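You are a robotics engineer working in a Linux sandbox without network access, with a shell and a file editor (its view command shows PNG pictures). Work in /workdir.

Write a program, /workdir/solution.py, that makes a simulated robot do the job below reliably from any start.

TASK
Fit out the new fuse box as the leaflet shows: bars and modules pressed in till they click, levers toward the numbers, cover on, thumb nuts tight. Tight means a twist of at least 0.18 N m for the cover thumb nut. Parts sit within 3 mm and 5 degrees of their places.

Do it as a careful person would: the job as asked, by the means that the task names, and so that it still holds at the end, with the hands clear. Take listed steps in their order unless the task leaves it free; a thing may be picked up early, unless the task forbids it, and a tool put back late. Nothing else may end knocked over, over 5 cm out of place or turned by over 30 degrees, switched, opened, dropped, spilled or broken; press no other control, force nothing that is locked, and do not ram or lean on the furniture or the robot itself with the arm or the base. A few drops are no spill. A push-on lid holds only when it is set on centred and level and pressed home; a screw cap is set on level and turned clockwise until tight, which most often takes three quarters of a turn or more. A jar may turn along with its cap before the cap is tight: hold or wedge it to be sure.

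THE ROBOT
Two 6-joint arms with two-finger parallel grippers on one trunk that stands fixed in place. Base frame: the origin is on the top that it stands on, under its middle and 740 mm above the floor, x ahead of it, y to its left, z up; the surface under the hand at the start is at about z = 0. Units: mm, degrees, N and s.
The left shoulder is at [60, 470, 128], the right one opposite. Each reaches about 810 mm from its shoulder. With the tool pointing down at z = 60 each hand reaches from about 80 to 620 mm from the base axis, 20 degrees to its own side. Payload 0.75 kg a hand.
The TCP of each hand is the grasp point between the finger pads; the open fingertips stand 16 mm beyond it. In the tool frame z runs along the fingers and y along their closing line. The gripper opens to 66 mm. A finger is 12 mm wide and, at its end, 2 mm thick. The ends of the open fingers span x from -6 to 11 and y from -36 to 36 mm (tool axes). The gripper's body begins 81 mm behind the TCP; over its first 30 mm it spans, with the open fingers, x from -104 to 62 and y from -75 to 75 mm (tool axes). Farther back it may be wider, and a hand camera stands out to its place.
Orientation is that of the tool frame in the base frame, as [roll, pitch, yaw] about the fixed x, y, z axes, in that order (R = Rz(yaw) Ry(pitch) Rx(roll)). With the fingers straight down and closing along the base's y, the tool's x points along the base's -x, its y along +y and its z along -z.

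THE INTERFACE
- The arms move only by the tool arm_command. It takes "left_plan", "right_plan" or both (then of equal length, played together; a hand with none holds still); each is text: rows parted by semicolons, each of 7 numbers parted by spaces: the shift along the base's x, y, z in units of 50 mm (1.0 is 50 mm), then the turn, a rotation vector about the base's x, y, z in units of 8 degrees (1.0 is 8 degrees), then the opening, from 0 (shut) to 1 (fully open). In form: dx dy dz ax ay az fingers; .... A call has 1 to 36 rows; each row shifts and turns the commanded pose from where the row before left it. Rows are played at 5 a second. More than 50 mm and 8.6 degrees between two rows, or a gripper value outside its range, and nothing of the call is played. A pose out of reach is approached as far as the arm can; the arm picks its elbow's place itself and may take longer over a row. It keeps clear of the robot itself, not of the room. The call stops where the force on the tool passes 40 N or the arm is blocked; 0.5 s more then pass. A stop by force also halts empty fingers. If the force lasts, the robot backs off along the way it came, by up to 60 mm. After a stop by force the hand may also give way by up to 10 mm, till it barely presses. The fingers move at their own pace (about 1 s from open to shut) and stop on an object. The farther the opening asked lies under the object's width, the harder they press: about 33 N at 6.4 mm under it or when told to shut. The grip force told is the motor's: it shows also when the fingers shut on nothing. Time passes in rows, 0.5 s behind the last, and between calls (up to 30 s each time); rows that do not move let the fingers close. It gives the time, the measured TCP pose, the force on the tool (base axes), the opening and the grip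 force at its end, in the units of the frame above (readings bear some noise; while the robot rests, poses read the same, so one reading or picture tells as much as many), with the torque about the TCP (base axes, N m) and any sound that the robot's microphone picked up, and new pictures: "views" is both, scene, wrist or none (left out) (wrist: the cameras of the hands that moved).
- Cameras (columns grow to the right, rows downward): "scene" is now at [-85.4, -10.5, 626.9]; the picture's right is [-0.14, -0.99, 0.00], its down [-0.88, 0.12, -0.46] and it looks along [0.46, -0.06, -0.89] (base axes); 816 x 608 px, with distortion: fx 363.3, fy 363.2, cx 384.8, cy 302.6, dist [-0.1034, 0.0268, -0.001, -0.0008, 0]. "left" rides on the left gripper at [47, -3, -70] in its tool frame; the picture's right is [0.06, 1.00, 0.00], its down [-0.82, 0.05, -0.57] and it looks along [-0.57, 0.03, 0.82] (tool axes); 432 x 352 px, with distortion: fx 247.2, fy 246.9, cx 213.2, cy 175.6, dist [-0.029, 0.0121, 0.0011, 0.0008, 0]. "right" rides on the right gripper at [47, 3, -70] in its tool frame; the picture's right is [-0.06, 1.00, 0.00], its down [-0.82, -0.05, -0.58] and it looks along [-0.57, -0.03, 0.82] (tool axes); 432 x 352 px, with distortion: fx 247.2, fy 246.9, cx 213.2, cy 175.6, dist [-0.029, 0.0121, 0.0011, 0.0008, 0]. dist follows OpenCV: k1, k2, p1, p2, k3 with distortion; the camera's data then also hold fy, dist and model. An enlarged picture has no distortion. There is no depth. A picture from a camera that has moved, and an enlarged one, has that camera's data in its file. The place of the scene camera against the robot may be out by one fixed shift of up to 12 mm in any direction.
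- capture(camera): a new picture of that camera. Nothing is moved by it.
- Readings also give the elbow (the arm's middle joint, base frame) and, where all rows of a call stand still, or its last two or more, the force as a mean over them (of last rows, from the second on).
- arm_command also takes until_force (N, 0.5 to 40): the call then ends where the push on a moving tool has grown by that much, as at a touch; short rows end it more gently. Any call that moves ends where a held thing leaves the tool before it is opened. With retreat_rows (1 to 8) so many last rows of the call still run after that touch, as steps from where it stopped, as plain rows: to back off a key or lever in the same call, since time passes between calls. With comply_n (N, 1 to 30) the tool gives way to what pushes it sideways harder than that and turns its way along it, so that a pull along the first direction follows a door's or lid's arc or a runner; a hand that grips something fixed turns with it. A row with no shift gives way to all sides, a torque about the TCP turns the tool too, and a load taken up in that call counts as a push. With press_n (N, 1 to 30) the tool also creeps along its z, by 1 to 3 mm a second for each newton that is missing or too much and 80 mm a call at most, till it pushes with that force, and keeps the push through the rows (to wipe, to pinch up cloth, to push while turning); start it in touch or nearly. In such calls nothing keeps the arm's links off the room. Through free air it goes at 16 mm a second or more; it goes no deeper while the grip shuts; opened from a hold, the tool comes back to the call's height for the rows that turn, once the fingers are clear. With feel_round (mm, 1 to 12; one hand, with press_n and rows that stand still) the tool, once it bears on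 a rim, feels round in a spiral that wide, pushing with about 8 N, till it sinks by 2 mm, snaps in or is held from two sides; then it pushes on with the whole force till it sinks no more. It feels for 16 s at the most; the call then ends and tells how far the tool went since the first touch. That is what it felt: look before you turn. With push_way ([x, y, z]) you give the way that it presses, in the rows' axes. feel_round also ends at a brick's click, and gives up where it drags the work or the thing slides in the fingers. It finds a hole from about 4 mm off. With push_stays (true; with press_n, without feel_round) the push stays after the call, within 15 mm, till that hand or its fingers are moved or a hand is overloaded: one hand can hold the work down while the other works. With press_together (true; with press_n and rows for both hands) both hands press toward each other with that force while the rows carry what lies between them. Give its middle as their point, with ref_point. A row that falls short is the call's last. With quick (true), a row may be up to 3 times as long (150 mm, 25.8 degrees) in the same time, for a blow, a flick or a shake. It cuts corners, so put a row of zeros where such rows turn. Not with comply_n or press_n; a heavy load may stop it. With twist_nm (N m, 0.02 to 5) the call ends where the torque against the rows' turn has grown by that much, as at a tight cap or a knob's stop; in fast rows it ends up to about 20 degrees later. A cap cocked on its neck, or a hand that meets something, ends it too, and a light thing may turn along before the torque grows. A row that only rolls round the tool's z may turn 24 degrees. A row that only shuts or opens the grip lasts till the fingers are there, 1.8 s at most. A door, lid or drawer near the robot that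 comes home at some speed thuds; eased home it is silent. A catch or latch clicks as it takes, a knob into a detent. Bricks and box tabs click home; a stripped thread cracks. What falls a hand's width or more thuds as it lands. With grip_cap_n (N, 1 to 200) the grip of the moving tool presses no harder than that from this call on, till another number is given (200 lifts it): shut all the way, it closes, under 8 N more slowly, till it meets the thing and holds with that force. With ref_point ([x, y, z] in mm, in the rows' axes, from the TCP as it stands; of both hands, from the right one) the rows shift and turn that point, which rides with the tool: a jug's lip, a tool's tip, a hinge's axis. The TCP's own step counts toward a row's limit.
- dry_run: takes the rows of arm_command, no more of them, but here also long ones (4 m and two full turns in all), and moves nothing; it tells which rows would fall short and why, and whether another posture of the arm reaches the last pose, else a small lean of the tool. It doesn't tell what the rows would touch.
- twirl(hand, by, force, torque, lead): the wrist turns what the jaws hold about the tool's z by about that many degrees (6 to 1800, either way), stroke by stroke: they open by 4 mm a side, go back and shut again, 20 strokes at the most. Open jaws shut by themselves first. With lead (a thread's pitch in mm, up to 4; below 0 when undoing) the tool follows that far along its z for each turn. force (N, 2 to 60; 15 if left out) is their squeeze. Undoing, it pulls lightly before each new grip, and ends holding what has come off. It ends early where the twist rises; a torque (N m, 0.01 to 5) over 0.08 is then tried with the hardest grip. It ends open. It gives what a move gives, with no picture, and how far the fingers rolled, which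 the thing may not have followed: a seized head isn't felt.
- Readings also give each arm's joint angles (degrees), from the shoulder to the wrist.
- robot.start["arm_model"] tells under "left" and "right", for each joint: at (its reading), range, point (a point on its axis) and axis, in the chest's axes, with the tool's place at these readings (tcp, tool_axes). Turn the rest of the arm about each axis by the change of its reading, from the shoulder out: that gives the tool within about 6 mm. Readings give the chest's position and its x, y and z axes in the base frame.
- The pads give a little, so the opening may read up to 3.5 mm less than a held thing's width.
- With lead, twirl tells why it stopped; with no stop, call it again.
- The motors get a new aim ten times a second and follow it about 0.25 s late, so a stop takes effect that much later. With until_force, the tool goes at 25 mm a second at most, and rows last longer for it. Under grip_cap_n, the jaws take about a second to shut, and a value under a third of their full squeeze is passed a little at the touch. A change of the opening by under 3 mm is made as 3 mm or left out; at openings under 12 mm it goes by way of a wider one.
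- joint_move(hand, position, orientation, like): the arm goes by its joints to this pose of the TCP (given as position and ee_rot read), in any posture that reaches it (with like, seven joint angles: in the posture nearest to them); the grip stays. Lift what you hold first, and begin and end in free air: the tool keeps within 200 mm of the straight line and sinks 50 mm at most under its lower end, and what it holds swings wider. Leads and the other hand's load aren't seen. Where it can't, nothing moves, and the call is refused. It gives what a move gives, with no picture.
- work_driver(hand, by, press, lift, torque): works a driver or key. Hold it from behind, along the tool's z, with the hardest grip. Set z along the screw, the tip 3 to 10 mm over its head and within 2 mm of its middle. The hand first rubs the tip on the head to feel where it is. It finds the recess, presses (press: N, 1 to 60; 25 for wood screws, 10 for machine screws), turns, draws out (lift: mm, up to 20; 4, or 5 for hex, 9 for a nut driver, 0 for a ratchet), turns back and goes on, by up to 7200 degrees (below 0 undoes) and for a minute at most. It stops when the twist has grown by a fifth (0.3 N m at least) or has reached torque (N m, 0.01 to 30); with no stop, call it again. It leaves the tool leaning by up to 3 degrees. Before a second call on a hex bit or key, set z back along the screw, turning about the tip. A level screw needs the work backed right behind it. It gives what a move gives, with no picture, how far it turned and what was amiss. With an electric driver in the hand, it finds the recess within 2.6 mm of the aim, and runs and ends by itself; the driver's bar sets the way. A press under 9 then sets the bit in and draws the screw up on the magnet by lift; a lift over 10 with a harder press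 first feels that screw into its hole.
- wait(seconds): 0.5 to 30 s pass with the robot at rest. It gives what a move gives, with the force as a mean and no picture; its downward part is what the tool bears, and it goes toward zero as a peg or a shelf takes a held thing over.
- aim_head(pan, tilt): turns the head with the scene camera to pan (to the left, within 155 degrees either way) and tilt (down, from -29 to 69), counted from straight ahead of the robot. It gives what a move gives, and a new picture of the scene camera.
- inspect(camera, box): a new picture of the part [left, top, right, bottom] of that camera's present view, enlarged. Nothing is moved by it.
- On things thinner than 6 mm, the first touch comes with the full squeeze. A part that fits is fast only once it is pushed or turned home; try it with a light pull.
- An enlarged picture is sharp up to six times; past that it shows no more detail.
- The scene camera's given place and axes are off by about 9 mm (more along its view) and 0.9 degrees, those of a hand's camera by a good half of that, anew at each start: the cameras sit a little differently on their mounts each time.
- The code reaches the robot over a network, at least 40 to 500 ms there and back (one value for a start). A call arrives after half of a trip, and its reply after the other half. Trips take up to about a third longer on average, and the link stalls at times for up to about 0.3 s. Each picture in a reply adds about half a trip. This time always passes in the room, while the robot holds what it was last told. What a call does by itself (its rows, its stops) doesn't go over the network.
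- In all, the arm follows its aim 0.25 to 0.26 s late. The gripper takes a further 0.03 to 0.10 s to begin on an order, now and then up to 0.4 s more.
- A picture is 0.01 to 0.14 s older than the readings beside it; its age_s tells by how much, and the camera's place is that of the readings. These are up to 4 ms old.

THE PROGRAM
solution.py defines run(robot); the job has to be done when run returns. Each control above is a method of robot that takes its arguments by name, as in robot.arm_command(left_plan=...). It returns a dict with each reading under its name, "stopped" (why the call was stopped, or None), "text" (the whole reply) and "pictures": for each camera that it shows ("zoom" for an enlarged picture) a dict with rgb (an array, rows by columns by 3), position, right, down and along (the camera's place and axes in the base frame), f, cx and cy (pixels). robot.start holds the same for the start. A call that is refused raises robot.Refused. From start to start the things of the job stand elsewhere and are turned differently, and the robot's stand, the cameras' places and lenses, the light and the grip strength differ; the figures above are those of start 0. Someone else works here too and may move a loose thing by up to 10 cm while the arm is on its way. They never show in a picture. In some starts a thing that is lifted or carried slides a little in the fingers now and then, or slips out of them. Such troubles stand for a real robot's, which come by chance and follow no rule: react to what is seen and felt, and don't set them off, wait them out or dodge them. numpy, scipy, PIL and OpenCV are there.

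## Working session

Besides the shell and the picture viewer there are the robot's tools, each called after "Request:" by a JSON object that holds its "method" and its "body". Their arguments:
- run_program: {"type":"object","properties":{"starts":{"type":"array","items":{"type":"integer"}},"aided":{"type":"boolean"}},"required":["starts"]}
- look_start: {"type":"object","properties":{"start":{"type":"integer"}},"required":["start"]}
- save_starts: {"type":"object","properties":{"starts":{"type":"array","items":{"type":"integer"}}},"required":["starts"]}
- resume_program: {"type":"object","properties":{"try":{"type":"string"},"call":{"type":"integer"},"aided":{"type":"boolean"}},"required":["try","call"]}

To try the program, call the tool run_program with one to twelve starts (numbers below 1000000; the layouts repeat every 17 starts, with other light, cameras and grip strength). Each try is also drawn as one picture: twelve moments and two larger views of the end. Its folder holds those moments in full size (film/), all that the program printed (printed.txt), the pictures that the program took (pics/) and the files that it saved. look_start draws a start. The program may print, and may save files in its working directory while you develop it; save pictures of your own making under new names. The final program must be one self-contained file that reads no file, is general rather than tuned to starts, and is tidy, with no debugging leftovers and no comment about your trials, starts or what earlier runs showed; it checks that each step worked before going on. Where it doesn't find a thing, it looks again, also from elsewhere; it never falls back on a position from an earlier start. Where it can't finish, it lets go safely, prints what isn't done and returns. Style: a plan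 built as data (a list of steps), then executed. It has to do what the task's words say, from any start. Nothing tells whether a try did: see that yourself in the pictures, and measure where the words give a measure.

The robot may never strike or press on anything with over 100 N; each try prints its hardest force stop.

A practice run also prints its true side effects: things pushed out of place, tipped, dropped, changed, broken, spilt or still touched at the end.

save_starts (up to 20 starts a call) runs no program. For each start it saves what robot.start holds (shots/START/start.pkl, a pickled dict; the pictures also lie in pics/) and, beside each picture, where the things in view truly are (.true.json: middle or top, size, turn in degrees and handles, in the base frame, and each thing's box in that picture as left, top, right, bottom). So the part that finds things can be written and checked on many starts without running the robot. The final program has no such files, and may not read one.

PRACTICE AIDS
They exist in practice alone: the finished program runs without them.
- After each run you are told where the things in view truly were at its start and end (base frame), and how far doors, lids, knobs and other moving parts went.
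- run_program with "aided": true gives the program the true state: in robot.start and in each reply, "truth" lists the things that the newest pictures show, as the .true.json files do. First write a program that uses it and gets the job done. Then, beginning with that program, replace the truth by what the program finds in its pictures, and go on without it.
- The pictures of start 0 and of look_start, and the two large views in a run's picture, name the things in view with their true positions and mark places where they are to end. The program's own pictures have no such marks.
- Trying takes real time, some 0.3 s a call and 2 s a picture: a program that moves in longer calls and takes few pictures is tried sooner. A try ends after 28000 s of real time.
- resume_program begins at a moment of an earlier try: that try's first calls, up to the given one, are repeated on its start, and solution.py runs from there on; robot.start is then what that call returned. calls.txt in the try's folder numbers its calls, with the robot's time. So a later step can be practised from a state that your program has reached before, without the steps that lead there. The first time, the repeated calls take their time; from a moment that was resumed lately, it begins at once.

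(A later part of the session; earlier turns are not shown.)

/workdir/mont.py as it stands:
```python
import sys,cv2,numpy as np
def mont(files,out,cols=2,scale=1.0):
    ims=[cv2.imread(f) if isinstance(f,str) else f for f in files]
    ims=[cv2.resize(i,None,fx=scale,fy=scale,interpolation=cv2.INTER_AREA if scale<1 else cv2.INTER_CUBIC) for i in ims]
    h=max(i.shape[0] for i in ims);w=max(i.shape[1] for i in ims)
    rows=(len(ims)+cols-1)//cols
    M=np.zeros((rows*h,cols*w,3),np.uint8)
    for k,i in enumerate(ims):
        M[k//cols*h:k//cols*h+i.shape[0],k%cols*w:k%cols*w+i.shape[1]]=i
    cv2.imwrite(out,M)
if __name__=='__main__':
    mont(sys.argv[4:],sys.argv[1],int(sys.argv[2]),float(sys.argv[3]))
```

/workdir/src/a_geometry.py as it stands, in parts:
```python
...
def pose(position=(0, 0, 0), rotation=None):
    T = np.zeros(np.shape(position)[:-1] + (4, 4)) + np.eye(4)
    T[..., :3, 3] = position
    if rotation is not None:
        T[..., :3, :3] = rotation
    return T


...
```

Request:
{"method": "run_program", "body": {"starts": [136,137,138,139,140], "aided": true}}

```text
start 136: the program ran to its end; ended at 1884 s after 1101 calls; force stops 0; side effects: none; picture: runs/040_start136/film.png
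truly, at the start (base frame, mm): fuse box base middle [234.0, -80.0, 42.0], turned -91.0 degrees; fuse box cover middle [150.0, 215.0, 31.0], turned -86.0 degrees; neutral terminal bar middle [395.0, -48.0, 7.0], turned 124.0 degrees; earth terminal bar middle [473.0, 334.0, 7.0], turned 86.0 degrees; main switch middle [304.0, -294.0, 18.0], turned 148.0 degrees; earth leakage switch middle [391.0, -489.0, 18.0], turned 101.0 degrees; circuit breaker middle [97.0, -312.0, 37.0], turned -114.0 degrees; circuit breaker middle [200.0, -252.0, 37.0], turned -87.0 degrees; circuit breaker middle [236.0, -506.0, 37.0], turned -88.0 degrees; circuit breaker middle [197.0, -334.0, 37.0], turned -69.0 degrees; circuit breaker middle [297.0, -389.0, 37.0], turned -91.0 degrees; blank module middle [450.0, -374.0, 9.0], turned 148.0 degrees; cover thumb nut middle [350.0, 102.0, 9.0], turned 132.0 degrees; cover thumb nut middle [393.0, -138.0, 9.0], turned 147.0 degrees; fuse box leaflet middle [539.0, -55.0, 133.0], turned -90.0 degrees; line cleat middle [320.0, 375.0, 13.0], turned -84.0 degrees
truly, at the end (base frame, mm): fuse box base middle [234.0, -79.0, 42.0], turned -91.0 degrees; fuse box cover middle [234.0, -79.0, 62.0], turned -91.0 degrees; neutral terminal bar middle [296.0, -34.0, 48.0], turned 89.0 degrees; main switch middle [235.0, -7.0, 61.0], turned -92.0 degrees; earth leakage switch middle [235.0, -44.0, 61.0], turned -91.0 degrees; circuit breaker middle [234.0, -71.0, 61.0], turned -91.0 degrees; circuit breaker middle [234.0, -89.0, 61.0], turned -91.0 degrees; circuit breaker middle [234.0, -107.0, 61.0], turned -91.0 degrees; circuit breaker middle [234.0, -125.0, 61.0], turned -91.0 degrees; circuit breaker middle [234.0, -143.0, 61.0], turned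 -91.0 degrees; blank module middle [234.0, -160.0, 57.0], turned -91.0 degrees; cover thumb nut middle [175.0, 19.0, 83.0], turned -2.0 degrees; cover thumb nut middle [173.0, -177.0, 83.0], turned 109.0 degrees; wing nut middle [390.0, 520.0, 11.0], turned -70.0 degrees; pulley bracket leaflet middle [539.0, 750.0, 133.0], turned -90.0 degrees; wing nut middle [330.0, 550.0, 11.0], turned -78.0 degrees
DONE cpu 185 real 2537

start 137: the program ran to its end; ended at 1834 s after 1119 calls; force stops 0; side effects: none; picture: runs/040_start137/film.png
truly, at the start (base frame, mm): fuse box base middle [285.0, -239.0, 42.0], turned -87.0 degrees; fuse box cover middle [171.0, 57.0, 31.0], turned -80.0 degrees; neutral terminal bar middle [390.0, 12.0, 7.0], turned 21.0 degrees; earth terminal bar middle [411.0, 165.0, 7.0], turned 23.0 degrees; main switch middle [550.0, -630.0, 18.0], turned -101.0 degrees; earth leakage switch middle [369.0, -541.0, 37.0], turned -91.0 degrees; circuit breaker middle [263.0, -518.0, 37.0], turned -105.0 degrees; circuit breaker middle [273.0, -428.0, 37.0], turned -77.0 degrees; circuit breaker middle [353.0, -664.0, 37.0], turned -109.0 degrees; circuit breaker middle [265.0, -475.0, 37.0], turned -90.0 degrees; circuit breaker middle [190.0, -605.0, 37.0], turned -64.0 degrees; blank module middle [422.0, -347.0, 9.0], turned 5.0 degrees; cover thumb nut middle [353.0, -433.0, 9.0], turned -174.0 degrees; cover thumb nut middle [427.0, -468.0, 9.0], turned -31.0 degrees; wing nut middle [380.0, 400.0, 11.0], turned -78.0 degrees; wing nut middle [440.0, 370.0, 11.0], turned -70.0 degrees
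truly, at the end (base frame, mm): fuse box base middle [285.0, -240.0, 42.0], turned -87.0 degrees; fuse box cover middle [285.0, -241.0, 62.0], turned -87.0 degrees; earth terminal bar middle [349.0, -283.0, 48.0], turned -87.0 degrees; main switch middle [281.0, -169.0, 61.0], turned -87.0 degrees; earth leakage switch middle [283.0, -205.0, 61.0], turned -87.0 degrees; circuit breaker middle [285.0, -232.0, 61.0], turned -87.0 degrees; circuit breaker middle [286.0, -250.0, 61.0], turned -87.0 degrees; circuit breaker middle [286.0, -267.0, 61.0], turned -87.0 degrees; circuit breaker middle [288.0, -286.0, 61.0], turned -86.0 degrees; circuit breaker middle [289.0, -304.0, 61.0], turned -86.0 degrees; blank module middle [289.0, -322.0, 58.0], turned -86.0 degrees; cover thumb nut middle [220.0, -146.0, 83.0], turned 59.0 degrees; cover thumb nut middle [230.0, -341.0, 83.0], turned 159.0 degrees; pulley bracket leaflet middle [589.0, 600.0, 133.0], turned -90.0 degrees; keeper bar middle [350.0, 600.0, 18.0], turned -90.0 degrees; wooden bar rest middle [350.0, 600.0, 7.0], turned -90.0 degrees
DONE cpu 224 real 2557

start 138: the program ran to its end; ended at 1723 s after 1205 calls; force stops 0; side effects: none; picture: runs/040_start138/film.png
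truly, at the start (base frame, mm): fuse box base middle [246.0, -49.0, 42.0], turned -83.0 degrees; fuse box cover middle [236.0, 257.0, 31.0], turned 37.0 degrees; neutral terminal bar middle [472.0, 241.0, 7.0], turned -132.0 degrees; earth terminal bar middle [496.0, 314.0, 7.0], turned -5.0 degrees; main switch middle [455.0, -331.0, 18.0], turned -174.0 degrees; earth leakage switch middle [167.0, -260.0, 18.0], turned -3.0 degrees; circuit breaker middle [318.0, -323.0, 37.0], turned -113.0 degrees; circuit breaker middle [305.0, -234.0, 37.0], turned -96.0 degrees; circuit breaker middle [261.0, -467.0, 37.0], turned -75.0 degrees; circuit breaker middle [265.0, -275.0, 37.0], turned -90.0 degrees; circuit breaker middle [222.0, -405.0, 37.0], turned -79.0 degrees; blank module middle [380.0, -451.0, 9.0], turned 31.0 degrees; cover thumb nut middle [431.0, 91.0, 9.0], turned -120.0 degrees; cover thumb nut middle [395.0, 13.0, 9.0], turned 178.0 degrees; fuse box leaflet middle [578.0, -19.0, 133.0], turned -90.0 degrees; line cleat middle [370.0, 425.0, 13.0], turned -84.0 degrees
truly, at the end (base frame, mm): fuse box base middle [246.0, -50.0, 42.0], turned -83.0 degrees; fuse box cover middle [246.0, -49.0, 62.0], turned -83.0 degrees; neutral terminal bar middle [301.0, 4.0, 48.0], turned 97.0 degrees; earth terminal bar middle [313.0, -87.0, 48.0], turned -83.0 degrees; main switch middle [237.0, 22.0, 61.0], turned -83.0 degrees; earth leakage switch middle [242.0, -14.0, 61.0], turned -83.0 degrees; circuit breaker middle [245.0, -41.0, 61.0], turned -83.0 degrees; circuit breaker middle [247.0, -59.0, 61.0], turned -83.0 degrees; circuit breaker middle [250.0, -77.0, 61.0], turned -82.0 degrees; circuit breaker middle [252.0, -95.0, 61.0], turned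 -82.0 degrees; circuit breaker middle [255.0, -113.0, 61.0], turned -82.0 degrees; blank module middle [257.0, -130.0, 58.0], turned -82.0 degrees; cover thumb nut middle [199.0, -154.0, 83.0], turned 88.0 degrees; cover thumb nut middle [174.0, 40.0, 83.0], turned -26.0 degrees; wing nut middle [380.0, 525.0, 11.0], turned -98.0 degrees; wing nut middle [440.0, 570.0, 11.0], turned -70.0 degrees
DONE cpu 214 real 2495

start 139: the program ran to its end; ended at 1633 s after 1152 calls; force stops 0; side effects: none; picture: runs/040_start139/film.png
truly, at the start (base frame, mm): fuse box base middle [208.0, -95.0, 42.0], turned 93.0 degrees; fuse box cover middle [211.0, 232.0, 31.0], turned 102.0 degrees; neutral terminal bar middle [411.0, 156.0, 7.0], turned -94.0 degrees; earth terminal bar middle [463.0, 266.0, 7.0], turned -16.0 degrees; main switch middle [381.0, -98.0, 18.0], turned 3.0 degrees; earth leakage switch middle [381.0, -512.0, 18.0], turned -30.0 degrees; circuit breaker middle [282.0, -365.0, 37.0], turned -96.0 degrees; circuit breaker middle [281.0, -270.0, 37.0], turned -83.0 degrees; circuit breaker middle [220.0, -469.0, 37.0], turned -82.0 degrees; circuit breaker middle [178.0, -289.0, 37.0], turned -92.0 degrees; circuit breaker middle [318.0, -420.0, 37.0], turned -72.0 degrees; blank module middle [479.0, -384.0, 9.0], turned 23.0 degrees; cover thumb nut middle [360.0, -294.0, 9.0], turned -137.0 degrees; cover thumb nut middle [370.0, 65.0, 9.0], turned 123.0 degrees; wing nut middle [380.0, 475.0, 11.0], turned -98.0 degrees; wing nut middle [440.0, 445.0, 11.0], turned -86.0 degrees
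truly, at the end (base frame, mm): fuse box base middle [208.0, -95.0, 42.0], turned 93.0 degrees; fuse box cover middle [207.0, -95.0, 62.0], turned 93.0 degrees; earth terminal bar middle [144.0, -52.0, 48.0], turned 93.0 degrees; main switch middle [211.0, -167.0, 61.0], turned 93.0 degrees; earth leakage switch middle [209.0, -131.0, 61.0], turned 93.0 degrees; circuit breaker middle [208.0, -104.0, 61.0], turned 93.0 degrees; circuit breaker middle [207.0, -86.0, 61.0], turned 93.0 degrees; circuit breaker middle [207.0, -69.0, 61.0], turned 93.0 degrees; circuit breaker middle [206.0, -50.0, 61.0], turned 92.0 degrees; circuit breaker middle [204.0, -32.0, 62.0], turned 92.0 degrees; blank module middle [204.0, -14.0, 57.0], turned 93.0 degrees; cover thumb nut middle [272.0, -190.0, 83.0], turned 56.0 degrees; cover thumb nut middle [263.0, 6.0, 83.0], turned -73.0 degrees; wing nut middle [380.0, 550.0, 11.0], turned -78.0 degrees; wing nut middle [440.0, 520.0, 11.0], turned -70.0 degrees; wing nut middle [380.0, 475.0, 11.0], turned -98.0 degrees
DONE cpu 247 real 2395

start 140: the program ran to its end; ended at 1584 s after 1023 calls; force stops 0; side effects: none; picture: runs/040_start140/film.png
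truly, at the start (base frame, mm): fuse box base middle [253.0, -214.0, 42.0], turned -86.0 degrees; fuse box cover middle [215.0, 108.0, 31.0], turned -99.0 degrees; neutral terminal bar middle [522.0, 136.0, 7.0], turned 110.0 degrees; earth terminal bar middle [402.0, 98.0, 7.0], turned 84.0 degrees; main switch middle [361.0, -425.0, 37.0], turned -93.0 degrees; earth leakage switch middle [404.0, -602.0, 18.0], turned 88.0 degrees; circuit breaker middle [367.0, -520.0, 37.0], turned -80.0 degrees; circuit breaker middle [216.0, -399.0, 37.0], turned -101.0 degrees; circuit breaker middle [275.0, -634.0, 37.0], turned -105.0 degrees; circuit breaker middle [266.0, -511.0, 37.0], turned -80.0 degrees; circuit breaker middle [163.0, -568.0, 37.0], turned -57.0 degrees; blank module middle [474.0, -482.0, 9.0], turned -16.0 degrees; cover thumb nut middle [390.0, 16.0, 9.0], turned 57.0 degrees; cover thumb nut middle [415.0, -124.0, 9.0], turned -88.0 degrees; wing nut middle [380.0, 400.0, 11.0], turned -78.0 degrees; wing nut middle [440.0, 370.0, 11.0], turned -70.0 degrees
truly, at the end (base frame, mm): fuse box base middle [254.0, -214.0, 42.0], turned -86.0 degrees; fuse box cover middle [254.0, -213.0, 62.0], turned -86.0 degrees; neutral terminal bar middle [312.0, -164.0, 48.0], turned 94.0 degrees; main switch middle [249.0, -142.0, 61.0], turned -86.0 degrees; earth leakage switch middle [252.0, -178.0, 61.0], turned -86.0 degrees; circuit breaker middle [253.0, -205.0, 61.0], turned -86.0 degrees; circuit breaker middle [254.0, -223.0, 61.0], turned -86.0 degrees; circuit breaker middle [256.0, -241.0, 61.0], turned -86.0 degrees; circuit breaker middle [257.0, -259.0, 61.0], turned -86.0 degrees; circuit breaker middle [258.0, -277.0, 62.0], turned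 -86.0 degrees; blank module middle [259.0, -295.0, 58.0], turned -86.0 degrees; cover thumb nut middle [188.0, -120.0, 84.0], turned 102.0 degrees; cover thumb nut middle [200.0, -315.0, 83.0], turned -103.0 degrees; pulley bracket leaflet middle [589.0, 600.0, 133.0], turned -90.0 degrees; keeper bar middle [350.0, 600.0, 18.0], turned -90.0 degrees; wooden bar rest middle [350.0, 600.0, 7.0], turned -90.0 degrees
DONE cpu 151 real 2206
```

```bash
cd /workdir; cat > tr.sh <<'EOF'
#!/bin/bash
# troubles and worst truth errors of a run
for d in /workdir/runs/$1_start*; do echo == $(basename $d); grep -E "TROUBLE|shoved|FAILED" $d/log.txt | sed -E 's/the commanded pose.*//; s/Trouble\(//' | cut -c1-150; grep TRUTH $d/log.txt | grep -v nut | sed -E 's/.*TRUTH [a-z ]+\[([^]]*)\].*/\1/' | awk '{for(i=1;i<=3;i++){v=$i<0?-$i:$i;if(v>m[i])m[i]=v}} END{print "worst",m[1],m[2],m[3],NR}'; done
EOF
chmod +x tr.sh; ./tr.sh 040
```

```text
== 040_start136
138 c233 t388 TROUBLE earth bar 'it is not where it was seen')
163 c271 t442 TROUBLE earth bar 'it is not where it was seen')
worst 1.1 0.8 0.8 11
== 040_start137
79 c161 t248 TROUBLE neutral bar 'the right arm was stopped (stopped in row 4 (right hand): the held thing left the tool; 
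225 c352 t520 TROUBLE main switch 'the right arm was stopped (stopped in row 4 (right hand): the held thing left the tool; 
563 c707 t992 TROUBLE blank module 'the right arm was stopped (stopped in row 6 (right hand): the held thing left the tool; 
594 c757 t1064 TROUBLE blank module 'the right arm was stopped (stopped in row 6 (right hand): the held thing left the tool; 
worst 1.3 1.3 1.7 11
== 040_start138
219 c343 t460 TROUBLE main switch 'it has slid in the fingers')
247 c387 t506 TROUBLE main switch 'the right arm was stopped (stopped in row 4 (right hand): the held thing left the tool; 
455 c617 t757 TROUBLE orange breaker 'it has slid in the fingers')
480 c655 t801 TROUBLE orange breaker 'the right arm was stopped (stopped in row 11 (right hand): the held thing left the tool; 
837 c1070 t1421 TROUBLE second thumb nut 'it has slid in the fingers')
worst 1.6 1.1 0.8 11
== 040_start139
75 c181 t212 TROUBLE neutral bar 'it is not where it was seen')
101 c220 t252 TROUBLE neutral bar 'it is not where it was seen')
129 c261 t295 TROUBLE neutral bar 'it is not where it was seen')
worst 1.1 1. 1.7 11
== 040_start140
599 c742 t979 TROUBLE first thumb nut 'it is not at its seat')
worst 1.1 1.4 1.7 11
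```

```bash
cd /workdir; sed -n 60,165p runs/040_start139/log.txt | grep -v " find " | cut -c1-200; echo; sed -n 118,195p runs/040_start136/log.txt | grep -v " find " | cut -c1-200; echo; sed -n 585,640p runs/040_start140/log.txt | grep -v " find " | cut -c1-200
```

```text
60 c159 t185 loose neutral bar 0.47 0.47 0.79 [ 0.1  0.2 -0.6 -0.1 -0.   0.1]
61 c160 t187 at 10 [ 0.7 -0.  -0.3 -0.  -0.1 -0.2] [0.5, -0.6, 0.9]
62 c161 t187 loose neutral bar 0.46 0.46 0.81 [-0.4 -2.4 -1.4  0.7  0.1 -0.1]
63 c162 t188 at 0 [-0.5  0.8 -0.6 -0.1  0.3  0.3] [-3.2, 1.8, 0.7]
64 c163 t188 loose neutral bar 0.46 0.46 0.75 [-0.2 -0.1 -0.4 -0.   0.1  0. ]
65 c163 t188 grip [-0.5  0.4  0.1 -0.1  0.   0.4]
66 c165 t190 load 0.24 0.52 21.80 [ 0.4  4.6  0.3  0.8 -0.3 -0.4]
67 c167 t192 load 0.90 0.90 21.80 [-0.1  0.   0.4 -0.2 -0.3  0.1]
68 c169 t195 load 0.79 0.66 21.80 [-0.1  0.   0.   0.1 -0.3  0.1]
69 c171 t199 down [ 1.1  0.3  0.1 -0.  -0.1 -0.1] [-1.5, 2.0, 6.5]
70 c176 t203 loose neutral bar 0.43 0.43 0.59 [-2.1  1.3  1.1  0.1 -0.   0.4]
71 c177 t204 leg neutral bar left 37 22.21 False False [398.2 -15.2   0. ] [0. 0. 1.]
72 c179 t209 loose neutral bar 0.47 0.46 0.41 [ 2.  -1.  -0.3  0.2 -0.1 -0.1]
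73 c180 t212 at 28 [ 1.5 -0.7  1.9 -0.1 -0.4  0.2] [0.4, -0.9, 0.6]
74 c181 t212 loose neutral bar 0.32 0.33 0.42 [ 0.  -0.4 -0.  -0.4  0.3 -0.2]
75 c181 t212 TROUBLE neutral bar Trouble('it is not where it was seen')
77 c185 t217 follow True [0. 0. 0. 0. 0. 0.]
78 c186 t217 seat? neutral bar 0.06 [ 1.3 -0.9  2.4  1.8 -0.4  0.1]
93 c215 t217 fallen [689.4 229.   70.9  17.7  -1.3   0.    0.    0. ] 0.95 0.37
94 c216 t217 fallen [160.7 120.7  85.5  38.    8.3   3.1  21.4   2.8] 0.00 0.00
95 c217 t217 fallen [229.3 150.8  96.   76.1  28.   21.5  19.2   8.1] 0.00 0.00
96 c218 t217 fallen [288.7 277.5 211.3 184.  182.9 145.9 114.4 110.4] 0.00 0.00
97 c218 t217 stray second thumb nut 0.37 4 [370.6  66.2  11.3] [-0.  0.  1.]
98 c218 t217 again -4.10 []
99 c218 t217 leg neutral bar left 34 27.56 False False [385.6 158.9   0. ] [0. 0. 1.]
100 c220 t252 loose neutral bar 0.30 0.30 0.19 [-1.8 -0.2 -1.  -0.2  0.2 -0.1]
101 c220 t252 TROUBLE neutral bar Trouble('it is not where it was seen')
103 c224 t258 follow True [0. 0. 0. 0. 0. 0.]
104 c225 t258 seat? neutral bar 0.06 [ 1.4 -0.8  2.9  1.8  0.1 -0.1]
119 c254 t258 fallen [538.2 357.2 349.5 308.5  32.4  52.   18.3   9.2] 0.93 0.35
120 c255 t258 fallen [56.  25.2 13.6 11.2  9.7  9.6  9.   8.8] 0.00 0.00
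121 c256 t258 fallen [23.3 27.3 12.5 13.   0.   0.   0.   0. ] 0.00 0.00
122 c257 t258 fallen [330.8 250.4 234.9 187.6 180.7 102.3 119.9  88. ] 0.00 0.00
123 c257 t258 stray second thumb nut 0.35 4 [371.2  66.3  10.5] [ 0. -0.  1.]
124 c257 t258 again -4.10 []
125 c257 t258 leg neutral bar left 37 31.30 False False [382.  175.4   0. ] [0. 0. 1.]
126 c259 t293 loose neutral bar 0.47 0.46 0.42 [-0.6  0.1 -0.1  0.2 -0.2 -0. ]
127 c260 t295 at 28 [ 0.9 -0.1  1.4 -0.1 -0.2  0. ] [0.4, 0.2, 1.0]
128 c261 t295 loose neutral bar 0.34 0.33 0.43 [-0.4 -0.5 -0.5 -0.4  0.3  0.1]
129 c261 t295 TROUBLE neutral bar Trouble('it is not where it was seen')
131 c265 t301 follow True [0. 0. 0. 0. 0. 0.]
132 c266 t301 seat? neutral bar 0.06 [ 1.3 -1.3  2.7  0.7  0.2 -0.1]
147 c296 t301 fallen [4767.6 4396.7 4206.1 4122.6 4085.4 4073.9 4038.4 3986.2] 0.99 0.47
148 c297 t301 fallen [36.9 36.7 12.   0.   0.   0.   0.   0. ] 0.00 0.00
149 c297 t301 stray neutral bar 0.47 2 [414.8 187.7   8.4] [-0.  1. -0.]
150 c298 t301 fallen [630.3 448.1 376.2 305.8  27.8   0.    0.    0. ] 0.38 0.36
151 c299 t301 fallen [52.  53.7  0.   0.   0.   0.   0.   0. ] 0.00 0.00
152 c300 t301 fallen [127.5  61.8  84.4  70.2  45.8   7.3  15.9  14.8] 0.00 0.00
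153 c301 t301 fallen [318.  274.1 219.8 225.9 210.  173.9 166.2 119.1] 0.26 0.13
154 c301 t301 stray second thumb nut 0.36 4 [370.2  66.1  11.8] [-0.  0.  1.]
155 c301 t301 again -4.10 []
156 c303 t337 again 42.00 []
157 c305 t339 again -42.00 []
158 c305 t339 leg neutral bar left 14 32.86 False False [423.6 150.3   7. ] [0. 1. 0.]
159 c307 t345 loose neutral bar 0.65 0.66 0.84 [ 0.3  1.5  0.5  0.5 -0.2 -0.2]
160 c308 t347 at 28 [ 1.7 -0.3  1.4 -0.3 -0.3  0.1] [0.1, -0.9, 0.9]
161 c309 t347 loose neutral bar 0.69 0.70 0.87 [-0.6  0.4  0.1  0.2 -0.2  0. ]
162 c310 t349 at 10 [ 0.8 -0.1  0.9 -0.   0.   0.1] [1.5, -0.7, 0.8]
163 c311 t349 loose neutral bar 0.70 0.70 0.83 [ 0.6 -0.7 -0.6 -0.   0.2  0. ]
164 c312 t350 at 0 [-0.9 -0.2 -0.4 -0.1 -0.2 -0. ] [0.8, -1.0, 0.7]
165 c313 t350 loose neutral bar 0.67 0.68 0.78 [ 0.  -0.1 -0.4 -0.2 -0.1 -0.1]

118 c200 t329 leg earth bar left 14 31.66 False False [385.7 168.8   7. ] [0. 1. 0.]
119 c202 t338 loose earth bar 0.58 0.57 0.85 [ 2.6  2.3 -0.8 -0.1  0.3  0.4]
120 c203 t340 at 28 [ 0.1 -2.3  0.8 -0.1  0.  -0.4] [1.2, 0.5, 2.2]
121 c204 t340 loose earth bar 0.63 0.63 0.79 [-0.1 -1.1  1.2  0.3  0.  -0.1]
122 c206 t344 at 10 [-0.7 -0.6 -0.5  0.  -0.1  0.2] [1.0, 0.2, 1.8]
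123 c207 t344 loose earth bar 0.64 0.63 0.77 [ 0.1  0.2  0.2 -0.1  0.  -0. ]
124 c208 t346 at 0 [-0.4 -0.5  0.1  0.1  0.3 -0.1] [0.1, -0.9, 1.9]
125 c209 t346 loose earth bar 0.64 0.64 0.77 [ 0.2 -0.2  0.2 -0.1 -0.2  0.1]
126 c209 t346 grip [-0.3 -0.8 -0.   0.4  0.2 -0.3]
127 c211 t348 load 0.65 0.65 21.90 [ 0.1  0.3 -0.9 -0.1  0.1 -0.1]
128 c213 t350 load 0.72 0.72 21.90 [-0.1  0.   0.2 -0.1 -0.1  0. ]
129 c215 t357 load 0.69 0.69 21.90 [-0.  -0.1  0.1  0.1  0.2  0.1]
130 c217 t361 down [-0.3  0.4  0.3 -0.2  0.1 -0.1] [-2.9, 2.2, 9.0]
131 c222 t366 loose earth bar 0.68 0.68 0.85 [-0.1  0.5  0.5  0.3 -0.2 -0.5]
132 c223 t368 leg earth bar right 34 19.56 False False [  73.7 -147.     0. ] [0. 0. 1.]
133 c226 t379 loose earth bar 0.48 0.48 0.58 [ 0.5 -0.6 -0.5 -0.1 -0.1 -0.3]
134 c227 t382 at 28 [-1.3 -0.5 -1.6 -0.   0.2  0.2] [0.5, 0.9, 0.8]
135 c228 t382 loose earth bar 0.51 0.51 0.54 [-0.2 -0.5 -0.  -0.1  0.3  0.2]
136 c232 t388 at 10 [ 0.7 -1.4 -0.5 -0.3  0.2 -0.2] [-1.1, -5.1, 0.0]
137 c233 t388 loose earth bar 0.37 0.37 0.40 [ 0.1  0.2 -0.1  0.2  0.   0.6]
138 c233 t388 TROUBLE earth bar Trouble('it is not where it was seen')
140 c237 t397 follow True [0. 0. 0. 0. 0. 0.]
141 c238 t397 seat? earth bar 0.09 [-1.2  2.7  4.8  5.7 -1.4 -0.8]
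154 c258 t397 again -11.80 []
155 c258 t397 leg earth bar right 34 26.75 False False [ 376.6 -329.7    0. ] [0. 0. 1.]
156 c260 t428 loose earth bar 0.50 0.50 0.58 [ 2.  -0.2 -0.5 -0.1 -0.1 -0.8]
157 c261 t430 at 28 [ 1.1 -0.2 -1.5 -0.   0.1 -0.2] [-0.1, -0.7, 0.6]
158 c262 t430 loose earth bar 0.51 0.51 0.49 [-0.4  0.1 -0.1 -0.1  0.3  0.5]
159 c266 t436 at 10 [-0.3 -0.1  0.9 -0.3 -0.2  0.1] [0.5, 1.0, -1.8]
160 c267 t436 loose earth bar 0.38 0.38 0.47 [ 0.4 -0.2  0.2  0.2 -0.1  0.3]
161 c269 t440 at 0 [ 0.  -0.   0.4  0.2 -0.1 -0.2] [-0.7, -0.6, 1.2]
162 c271 t442 loose earth bar 0.35 0.36 0.36 [ 1.   1.4 -0.4  0.   0.   0.6]
163 c271 t442 TROUBLE earth bar Trouble('it is not where it was seen')
165 c275 t451 follow True [0. 0. 0. 0. 0. 0.]
166 c276 t451 seat? earth bar 0.06 [-1.2  2.4  3.7  3.5 -1.3 -0.8]
179 c296 t451 again -11.80 []
180 c296 t451 leg earth bar left 14 32.62 False False [362.1 195.7   7. ] [0. 1. 0.]
181 c298 t479 loose earth bar 0.78 0.79 0.85 [ 1.6  0.6  0.7  0.2 -0.3 -0.2]
182 c299 t482 at 28 [ 0.  -1.3  1.2 -0.1 -0.2  0.1] [1.1, -0.1, 1.2]
183 c300 t482 loose earth bar 0.76 0.76 0.86 [-0.1  0.2 -0.2  0.2 -0.1  0.1]
184 c301 t484 at 10 [-0.1 -0.4  0.3 -0.1 -0.2 -0.1] [0.3, -0.4, 1.6]
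185 c302 t484 loose earth bar 0.73 0.73 0.85 [ 0.2 -0.2 -0.  -0.2  0.1 -0. ]
186 c303 t486 at 0 [-0.3  0.7  1.3  0.1  0.1 -0. ] [1.3, 0.1, 1.7]
187 c304 t486 loose earth bar 0.72 0.72 0.86 [-0.  -0.   0.1 -0.1  0.  -0. ]
188 c304 t486 grip [-0.4 -0.4  1.5  0.1 -0.1 -0.1]
189 c306 t488 load 0.71 0.72 21.90 [ 0.2  0.2 -0.4 -0.4  0.2 -0.2]
190 c308 t490 load 0.75 0.74 21.90 [-0.1  0.   0.2 -0.1 -0.2  0.1]
191 c310 t494 load 0.73 0.73 21.90 [-0.1  0.   0.2 -0.1 -0.   0.1]
192 c312 t498 down [ 1.  -2.1  0.2 -0.3 -0.5 -0.5] [-2.8, 1.7, 9.1]
193 c317 t503 loose earth bar 0.65 0.65 0.81 [ 1.6 -1.8  0.5  0.4  0.1 -0.3]
194 c318 t505 leg earth bar left 39 33.11 False False [335.1 193.8   0. ] [0. 0. 1.]
195 c320 t510 loose earth bar 0.68 0.69 0.84 [-0.4  0.1  0.6  0.4 -0.  -0.1]

585 c732 t957 base 0.58 [-0.2  0.8 -1.   0.4  0.4  0.2]
586 c732 t957 line 0.00 35 [-1.3 -0.9  2.3  0.4 -0.1 -0.3]
587 c734 t959 load 0.73 0.67 24.60 [-0.1 -0.1  0.   0.3 -0.7  0. ]
588 c734 t959 base 0.60 [-0.6 -0.2 -0.3  0.   0.1 -0.3]
589 c734 t959 line 0.00 22 [-0.9 -2.2 -0.6 -0.1 -0.4  0.3]
590 c736 t961 load 0.74 0.70 24.60 [-0.2 -0.1  0.1  0.4 -0.9  0.1]
591 c736 t961 base 0.59 [ 0.4 -0.2  0.2 -0.1  0.1  0.5]
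592 c736 t961 line 0.00 15 [-0.9  0.3 -1.2 -0.3  1.1 -0.6]
593 c738 t963 load 0.75 0.69 24.60 [-0.1 -0.1  0.1  0.2 -0.3  0. ]
594 c738 t963 base 0.56 [ 0.1 -0.1  0.3 -0.1 -0.1  0. ]
595 c738 t963 lowered [-0.5  2.2  5.7  0.2  0.2  0.2] [-0.6, -1.6, 13.0] False False
596 c739 t970 stroke 0 5.71 179.90 None [1.5, 2.3, 3.1] [-0.09, 0.05, 0.05] 24.60
597 c742 t979 base 0.58 [-0.1 -0.1  0.1 -0.1 -0.  -0.2]
598 c742 t979 on seat first thumb nut 0.16 0.49 [ 2.6  3.9  5.2 -0.3  3.2  0. ]
599 c742 t979 TROUBLE first thumb nut Trouble('it is not at its seat')
601 c747 t986 follow True [0. 0. 0. 0. 0. 0.]
602 c748 t986 seat? first thumb nut 0.36 [0.1 4.2 6.6 0.8 2.9 0.3]
604 c752 t986 again -25.30 []
605 c752 t986 leg first thumb nut right 41 0.42 True False [ 182.8 -120.9   74.2] [0. 0. 1.]
606 c754 t997 loose first thumb nut 0.90 0.91 0.78 [ 8.  -2.3  0.8 -3.3  5.5  0.2]
607 c754 t997 leg first thumb nut right 31 0.45 True False [ 182.8 -120.9   74.2] [0. 0. 1.]
608 c756 t1000 loose first thumb nut 0.88 0.88 0.79 [-1.  -0.1 -0.4  2.4  6.6 -0.3]
609 c757 t1002 at 28 [ 1.2  1.  -0.8 -0.2  0.1  0. ] [-0.4, -0.4, 1.4]
610 c758 t1002 loose first thumb nut 0.71 0.75 0.71 [-2.4 -0.4 -3.1  0.8  9.   0.2]
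611 c759 t1004 at 10 [-0.2  0.9 -0.7  0.1 -0.3 -0.1] [0.1, 0.8, 0.7]
612 c760 t1004 loose first thumb nut 0.50 0.66 0.73 [-4.4  0.6  0.8  2.8 17.8  0. ]
613 c762 t1008 at 0 [ 0.9 -0.1  1.3  0.   0.  -0.2] [1.5, -0.9, 5.7]
614 c763 t1008 loose first thumb nut 0.61 0.62 0.73 [ 0.   1.3  1.1  3.6  0.3 -2.8]
615 c763 t1008 grip [-0.3 -1.5  0.5  4.4  0.1 -0.1]
616 c765 t1009 load 0.55 0.63 24.40 [-0.5  0.  -0.3  1.1  0.6  0.1]
617 c767 t1011 load 0.75 0.62 24.40 [ 0.   0.  -0.  -0.1  0.1  0. ]
618 c769 t1014 load 0.73 0.74 24.40 [-0.1 -0.  -0.1 -0.1 -0.8 -0. ]
619 c769 t1014 base 0.55 [-0.2  0.6  1.2 -0.   0.1  0.2]
620 c769 t1014 hover [-1.4 -1.2 46.1 -1.2  0.1 -0.2]
621 c771 t1016 load 0.71 0.71 24.40 [-0.1  0.   0.  -0.1 -0.1 -0. ]
622 c771 t1016 base 0.52 [ 0.2 -0.4  0.2  0.  -0.2 -0.1]
623 c771 t1016 line 0.00 22 [-0.7  0.6  1.3 -0.5  0.1 -0. ]
624 c773 t1018 load 0.73 0.74 24.40 [-0.  -0.   0.  -0.1 -0.1 -0. ]
625 c773 t1018 base 0.48 [ 0.6 -0.1  0.6 -0.3 -0.3  0.1]
626 c773 t1018 line 0.00 15 [ 0.7  0.8 -0.2 -0.4  0.3 -0.1]
627 c775 t1020 load 0.64 0.65 24.00 [-0.1 -0.1 -1.  -0.2 -0.4  0. ]
628 c775 t1020 base 0.52 [ 0.1 -0.2 -0.1  0.1 -0.  -0.1]
629 c775 t1020 lowered [-1.9  0.1  7.1 -0.5 -0.3  0.3] [-0.1, -1.8, 11.3] False False
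630 c778 t1023 load 0.64 0.66 24.00 [-0.   0.1 -0.1 -0.2 -0.2  0. ]
631 c778 t1023 base 0.50 [-0.2  0.4  0.1 -0.1  0.1 -0. ]
632 c778 t1023 line 0.00 15 [-0.6  0.3  0.2 -0.2 -0.1  0.1]
633 c780 t1025 load 0.56 0.61 24.00 [ 0.5 -0.1  0.3 -0.2  0.8  0.1]
634 c780 t1025 base 0.58 [-0.4  0.5  0.   0.3 -0.1 -0.3]
635 c780 t1025 lowered [ 0.5 -0.9  4.9  0.6 -0.5  0.2] [0.9, -2.2, 9.0] False False
636 c781 t1033 stroke 0 4.92 179.63 None [2.1, 3.0, 0.4] [-0.22, -0.04, 0.02] 23.80
637 c784 t1041 base 0.60 [-0.1  0.3 -1.1  0.1  0.3  0.2]
638 c784 t1041 on seat first thumb nut 0.64 0.73 [ 0.5 -0.4  5.2  0.8  1.2 -0. ]
639 c786 t1043 base 0.54 [-0.4  0.3 -0.6  0.2  0.  -0.1]
640 c786 t1043 on seat first thumb nut 0.67 0.74 [ 0.3 -0.4  5.4  1.   1.9  0.1]
```

```bash
cd /workdir; python mont.py view/a.png 3 0.6 runs/040_start139/n0072.jpg runs/040_start139/n0074.jpg runs/040_start139/n0100.jpg runs/040_start136/n0135.jpg runs/040_start136/n0137.jpg runs/040_start136/n0162.jpg; cat runs/03[3-9]_start*/log.txt runs/040*/log.txt | grep " loose " | awk '{n=NF; for(i=1;i<=NF;i++) if($i ~ /^0\.[0-9][0-9]$/){q=($(i)>$(i+1)?$(i):$(i+1));c=$(i+2); if(c<0.25)c=0.25; s=q*sqrt(c); b=int(s*50)/50; h[b]++; break}} END{for(b in h) print b,h[b]}' | sort -n | head -14
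```

```text
0.06 1
0.14 1
0.2 3
0.22 4
0.24 1
0.26 5
0.28 5
0.3 9
0.32 9
0.34 10
0.36 9
0.38 15
0.4 17
0.42 19
```

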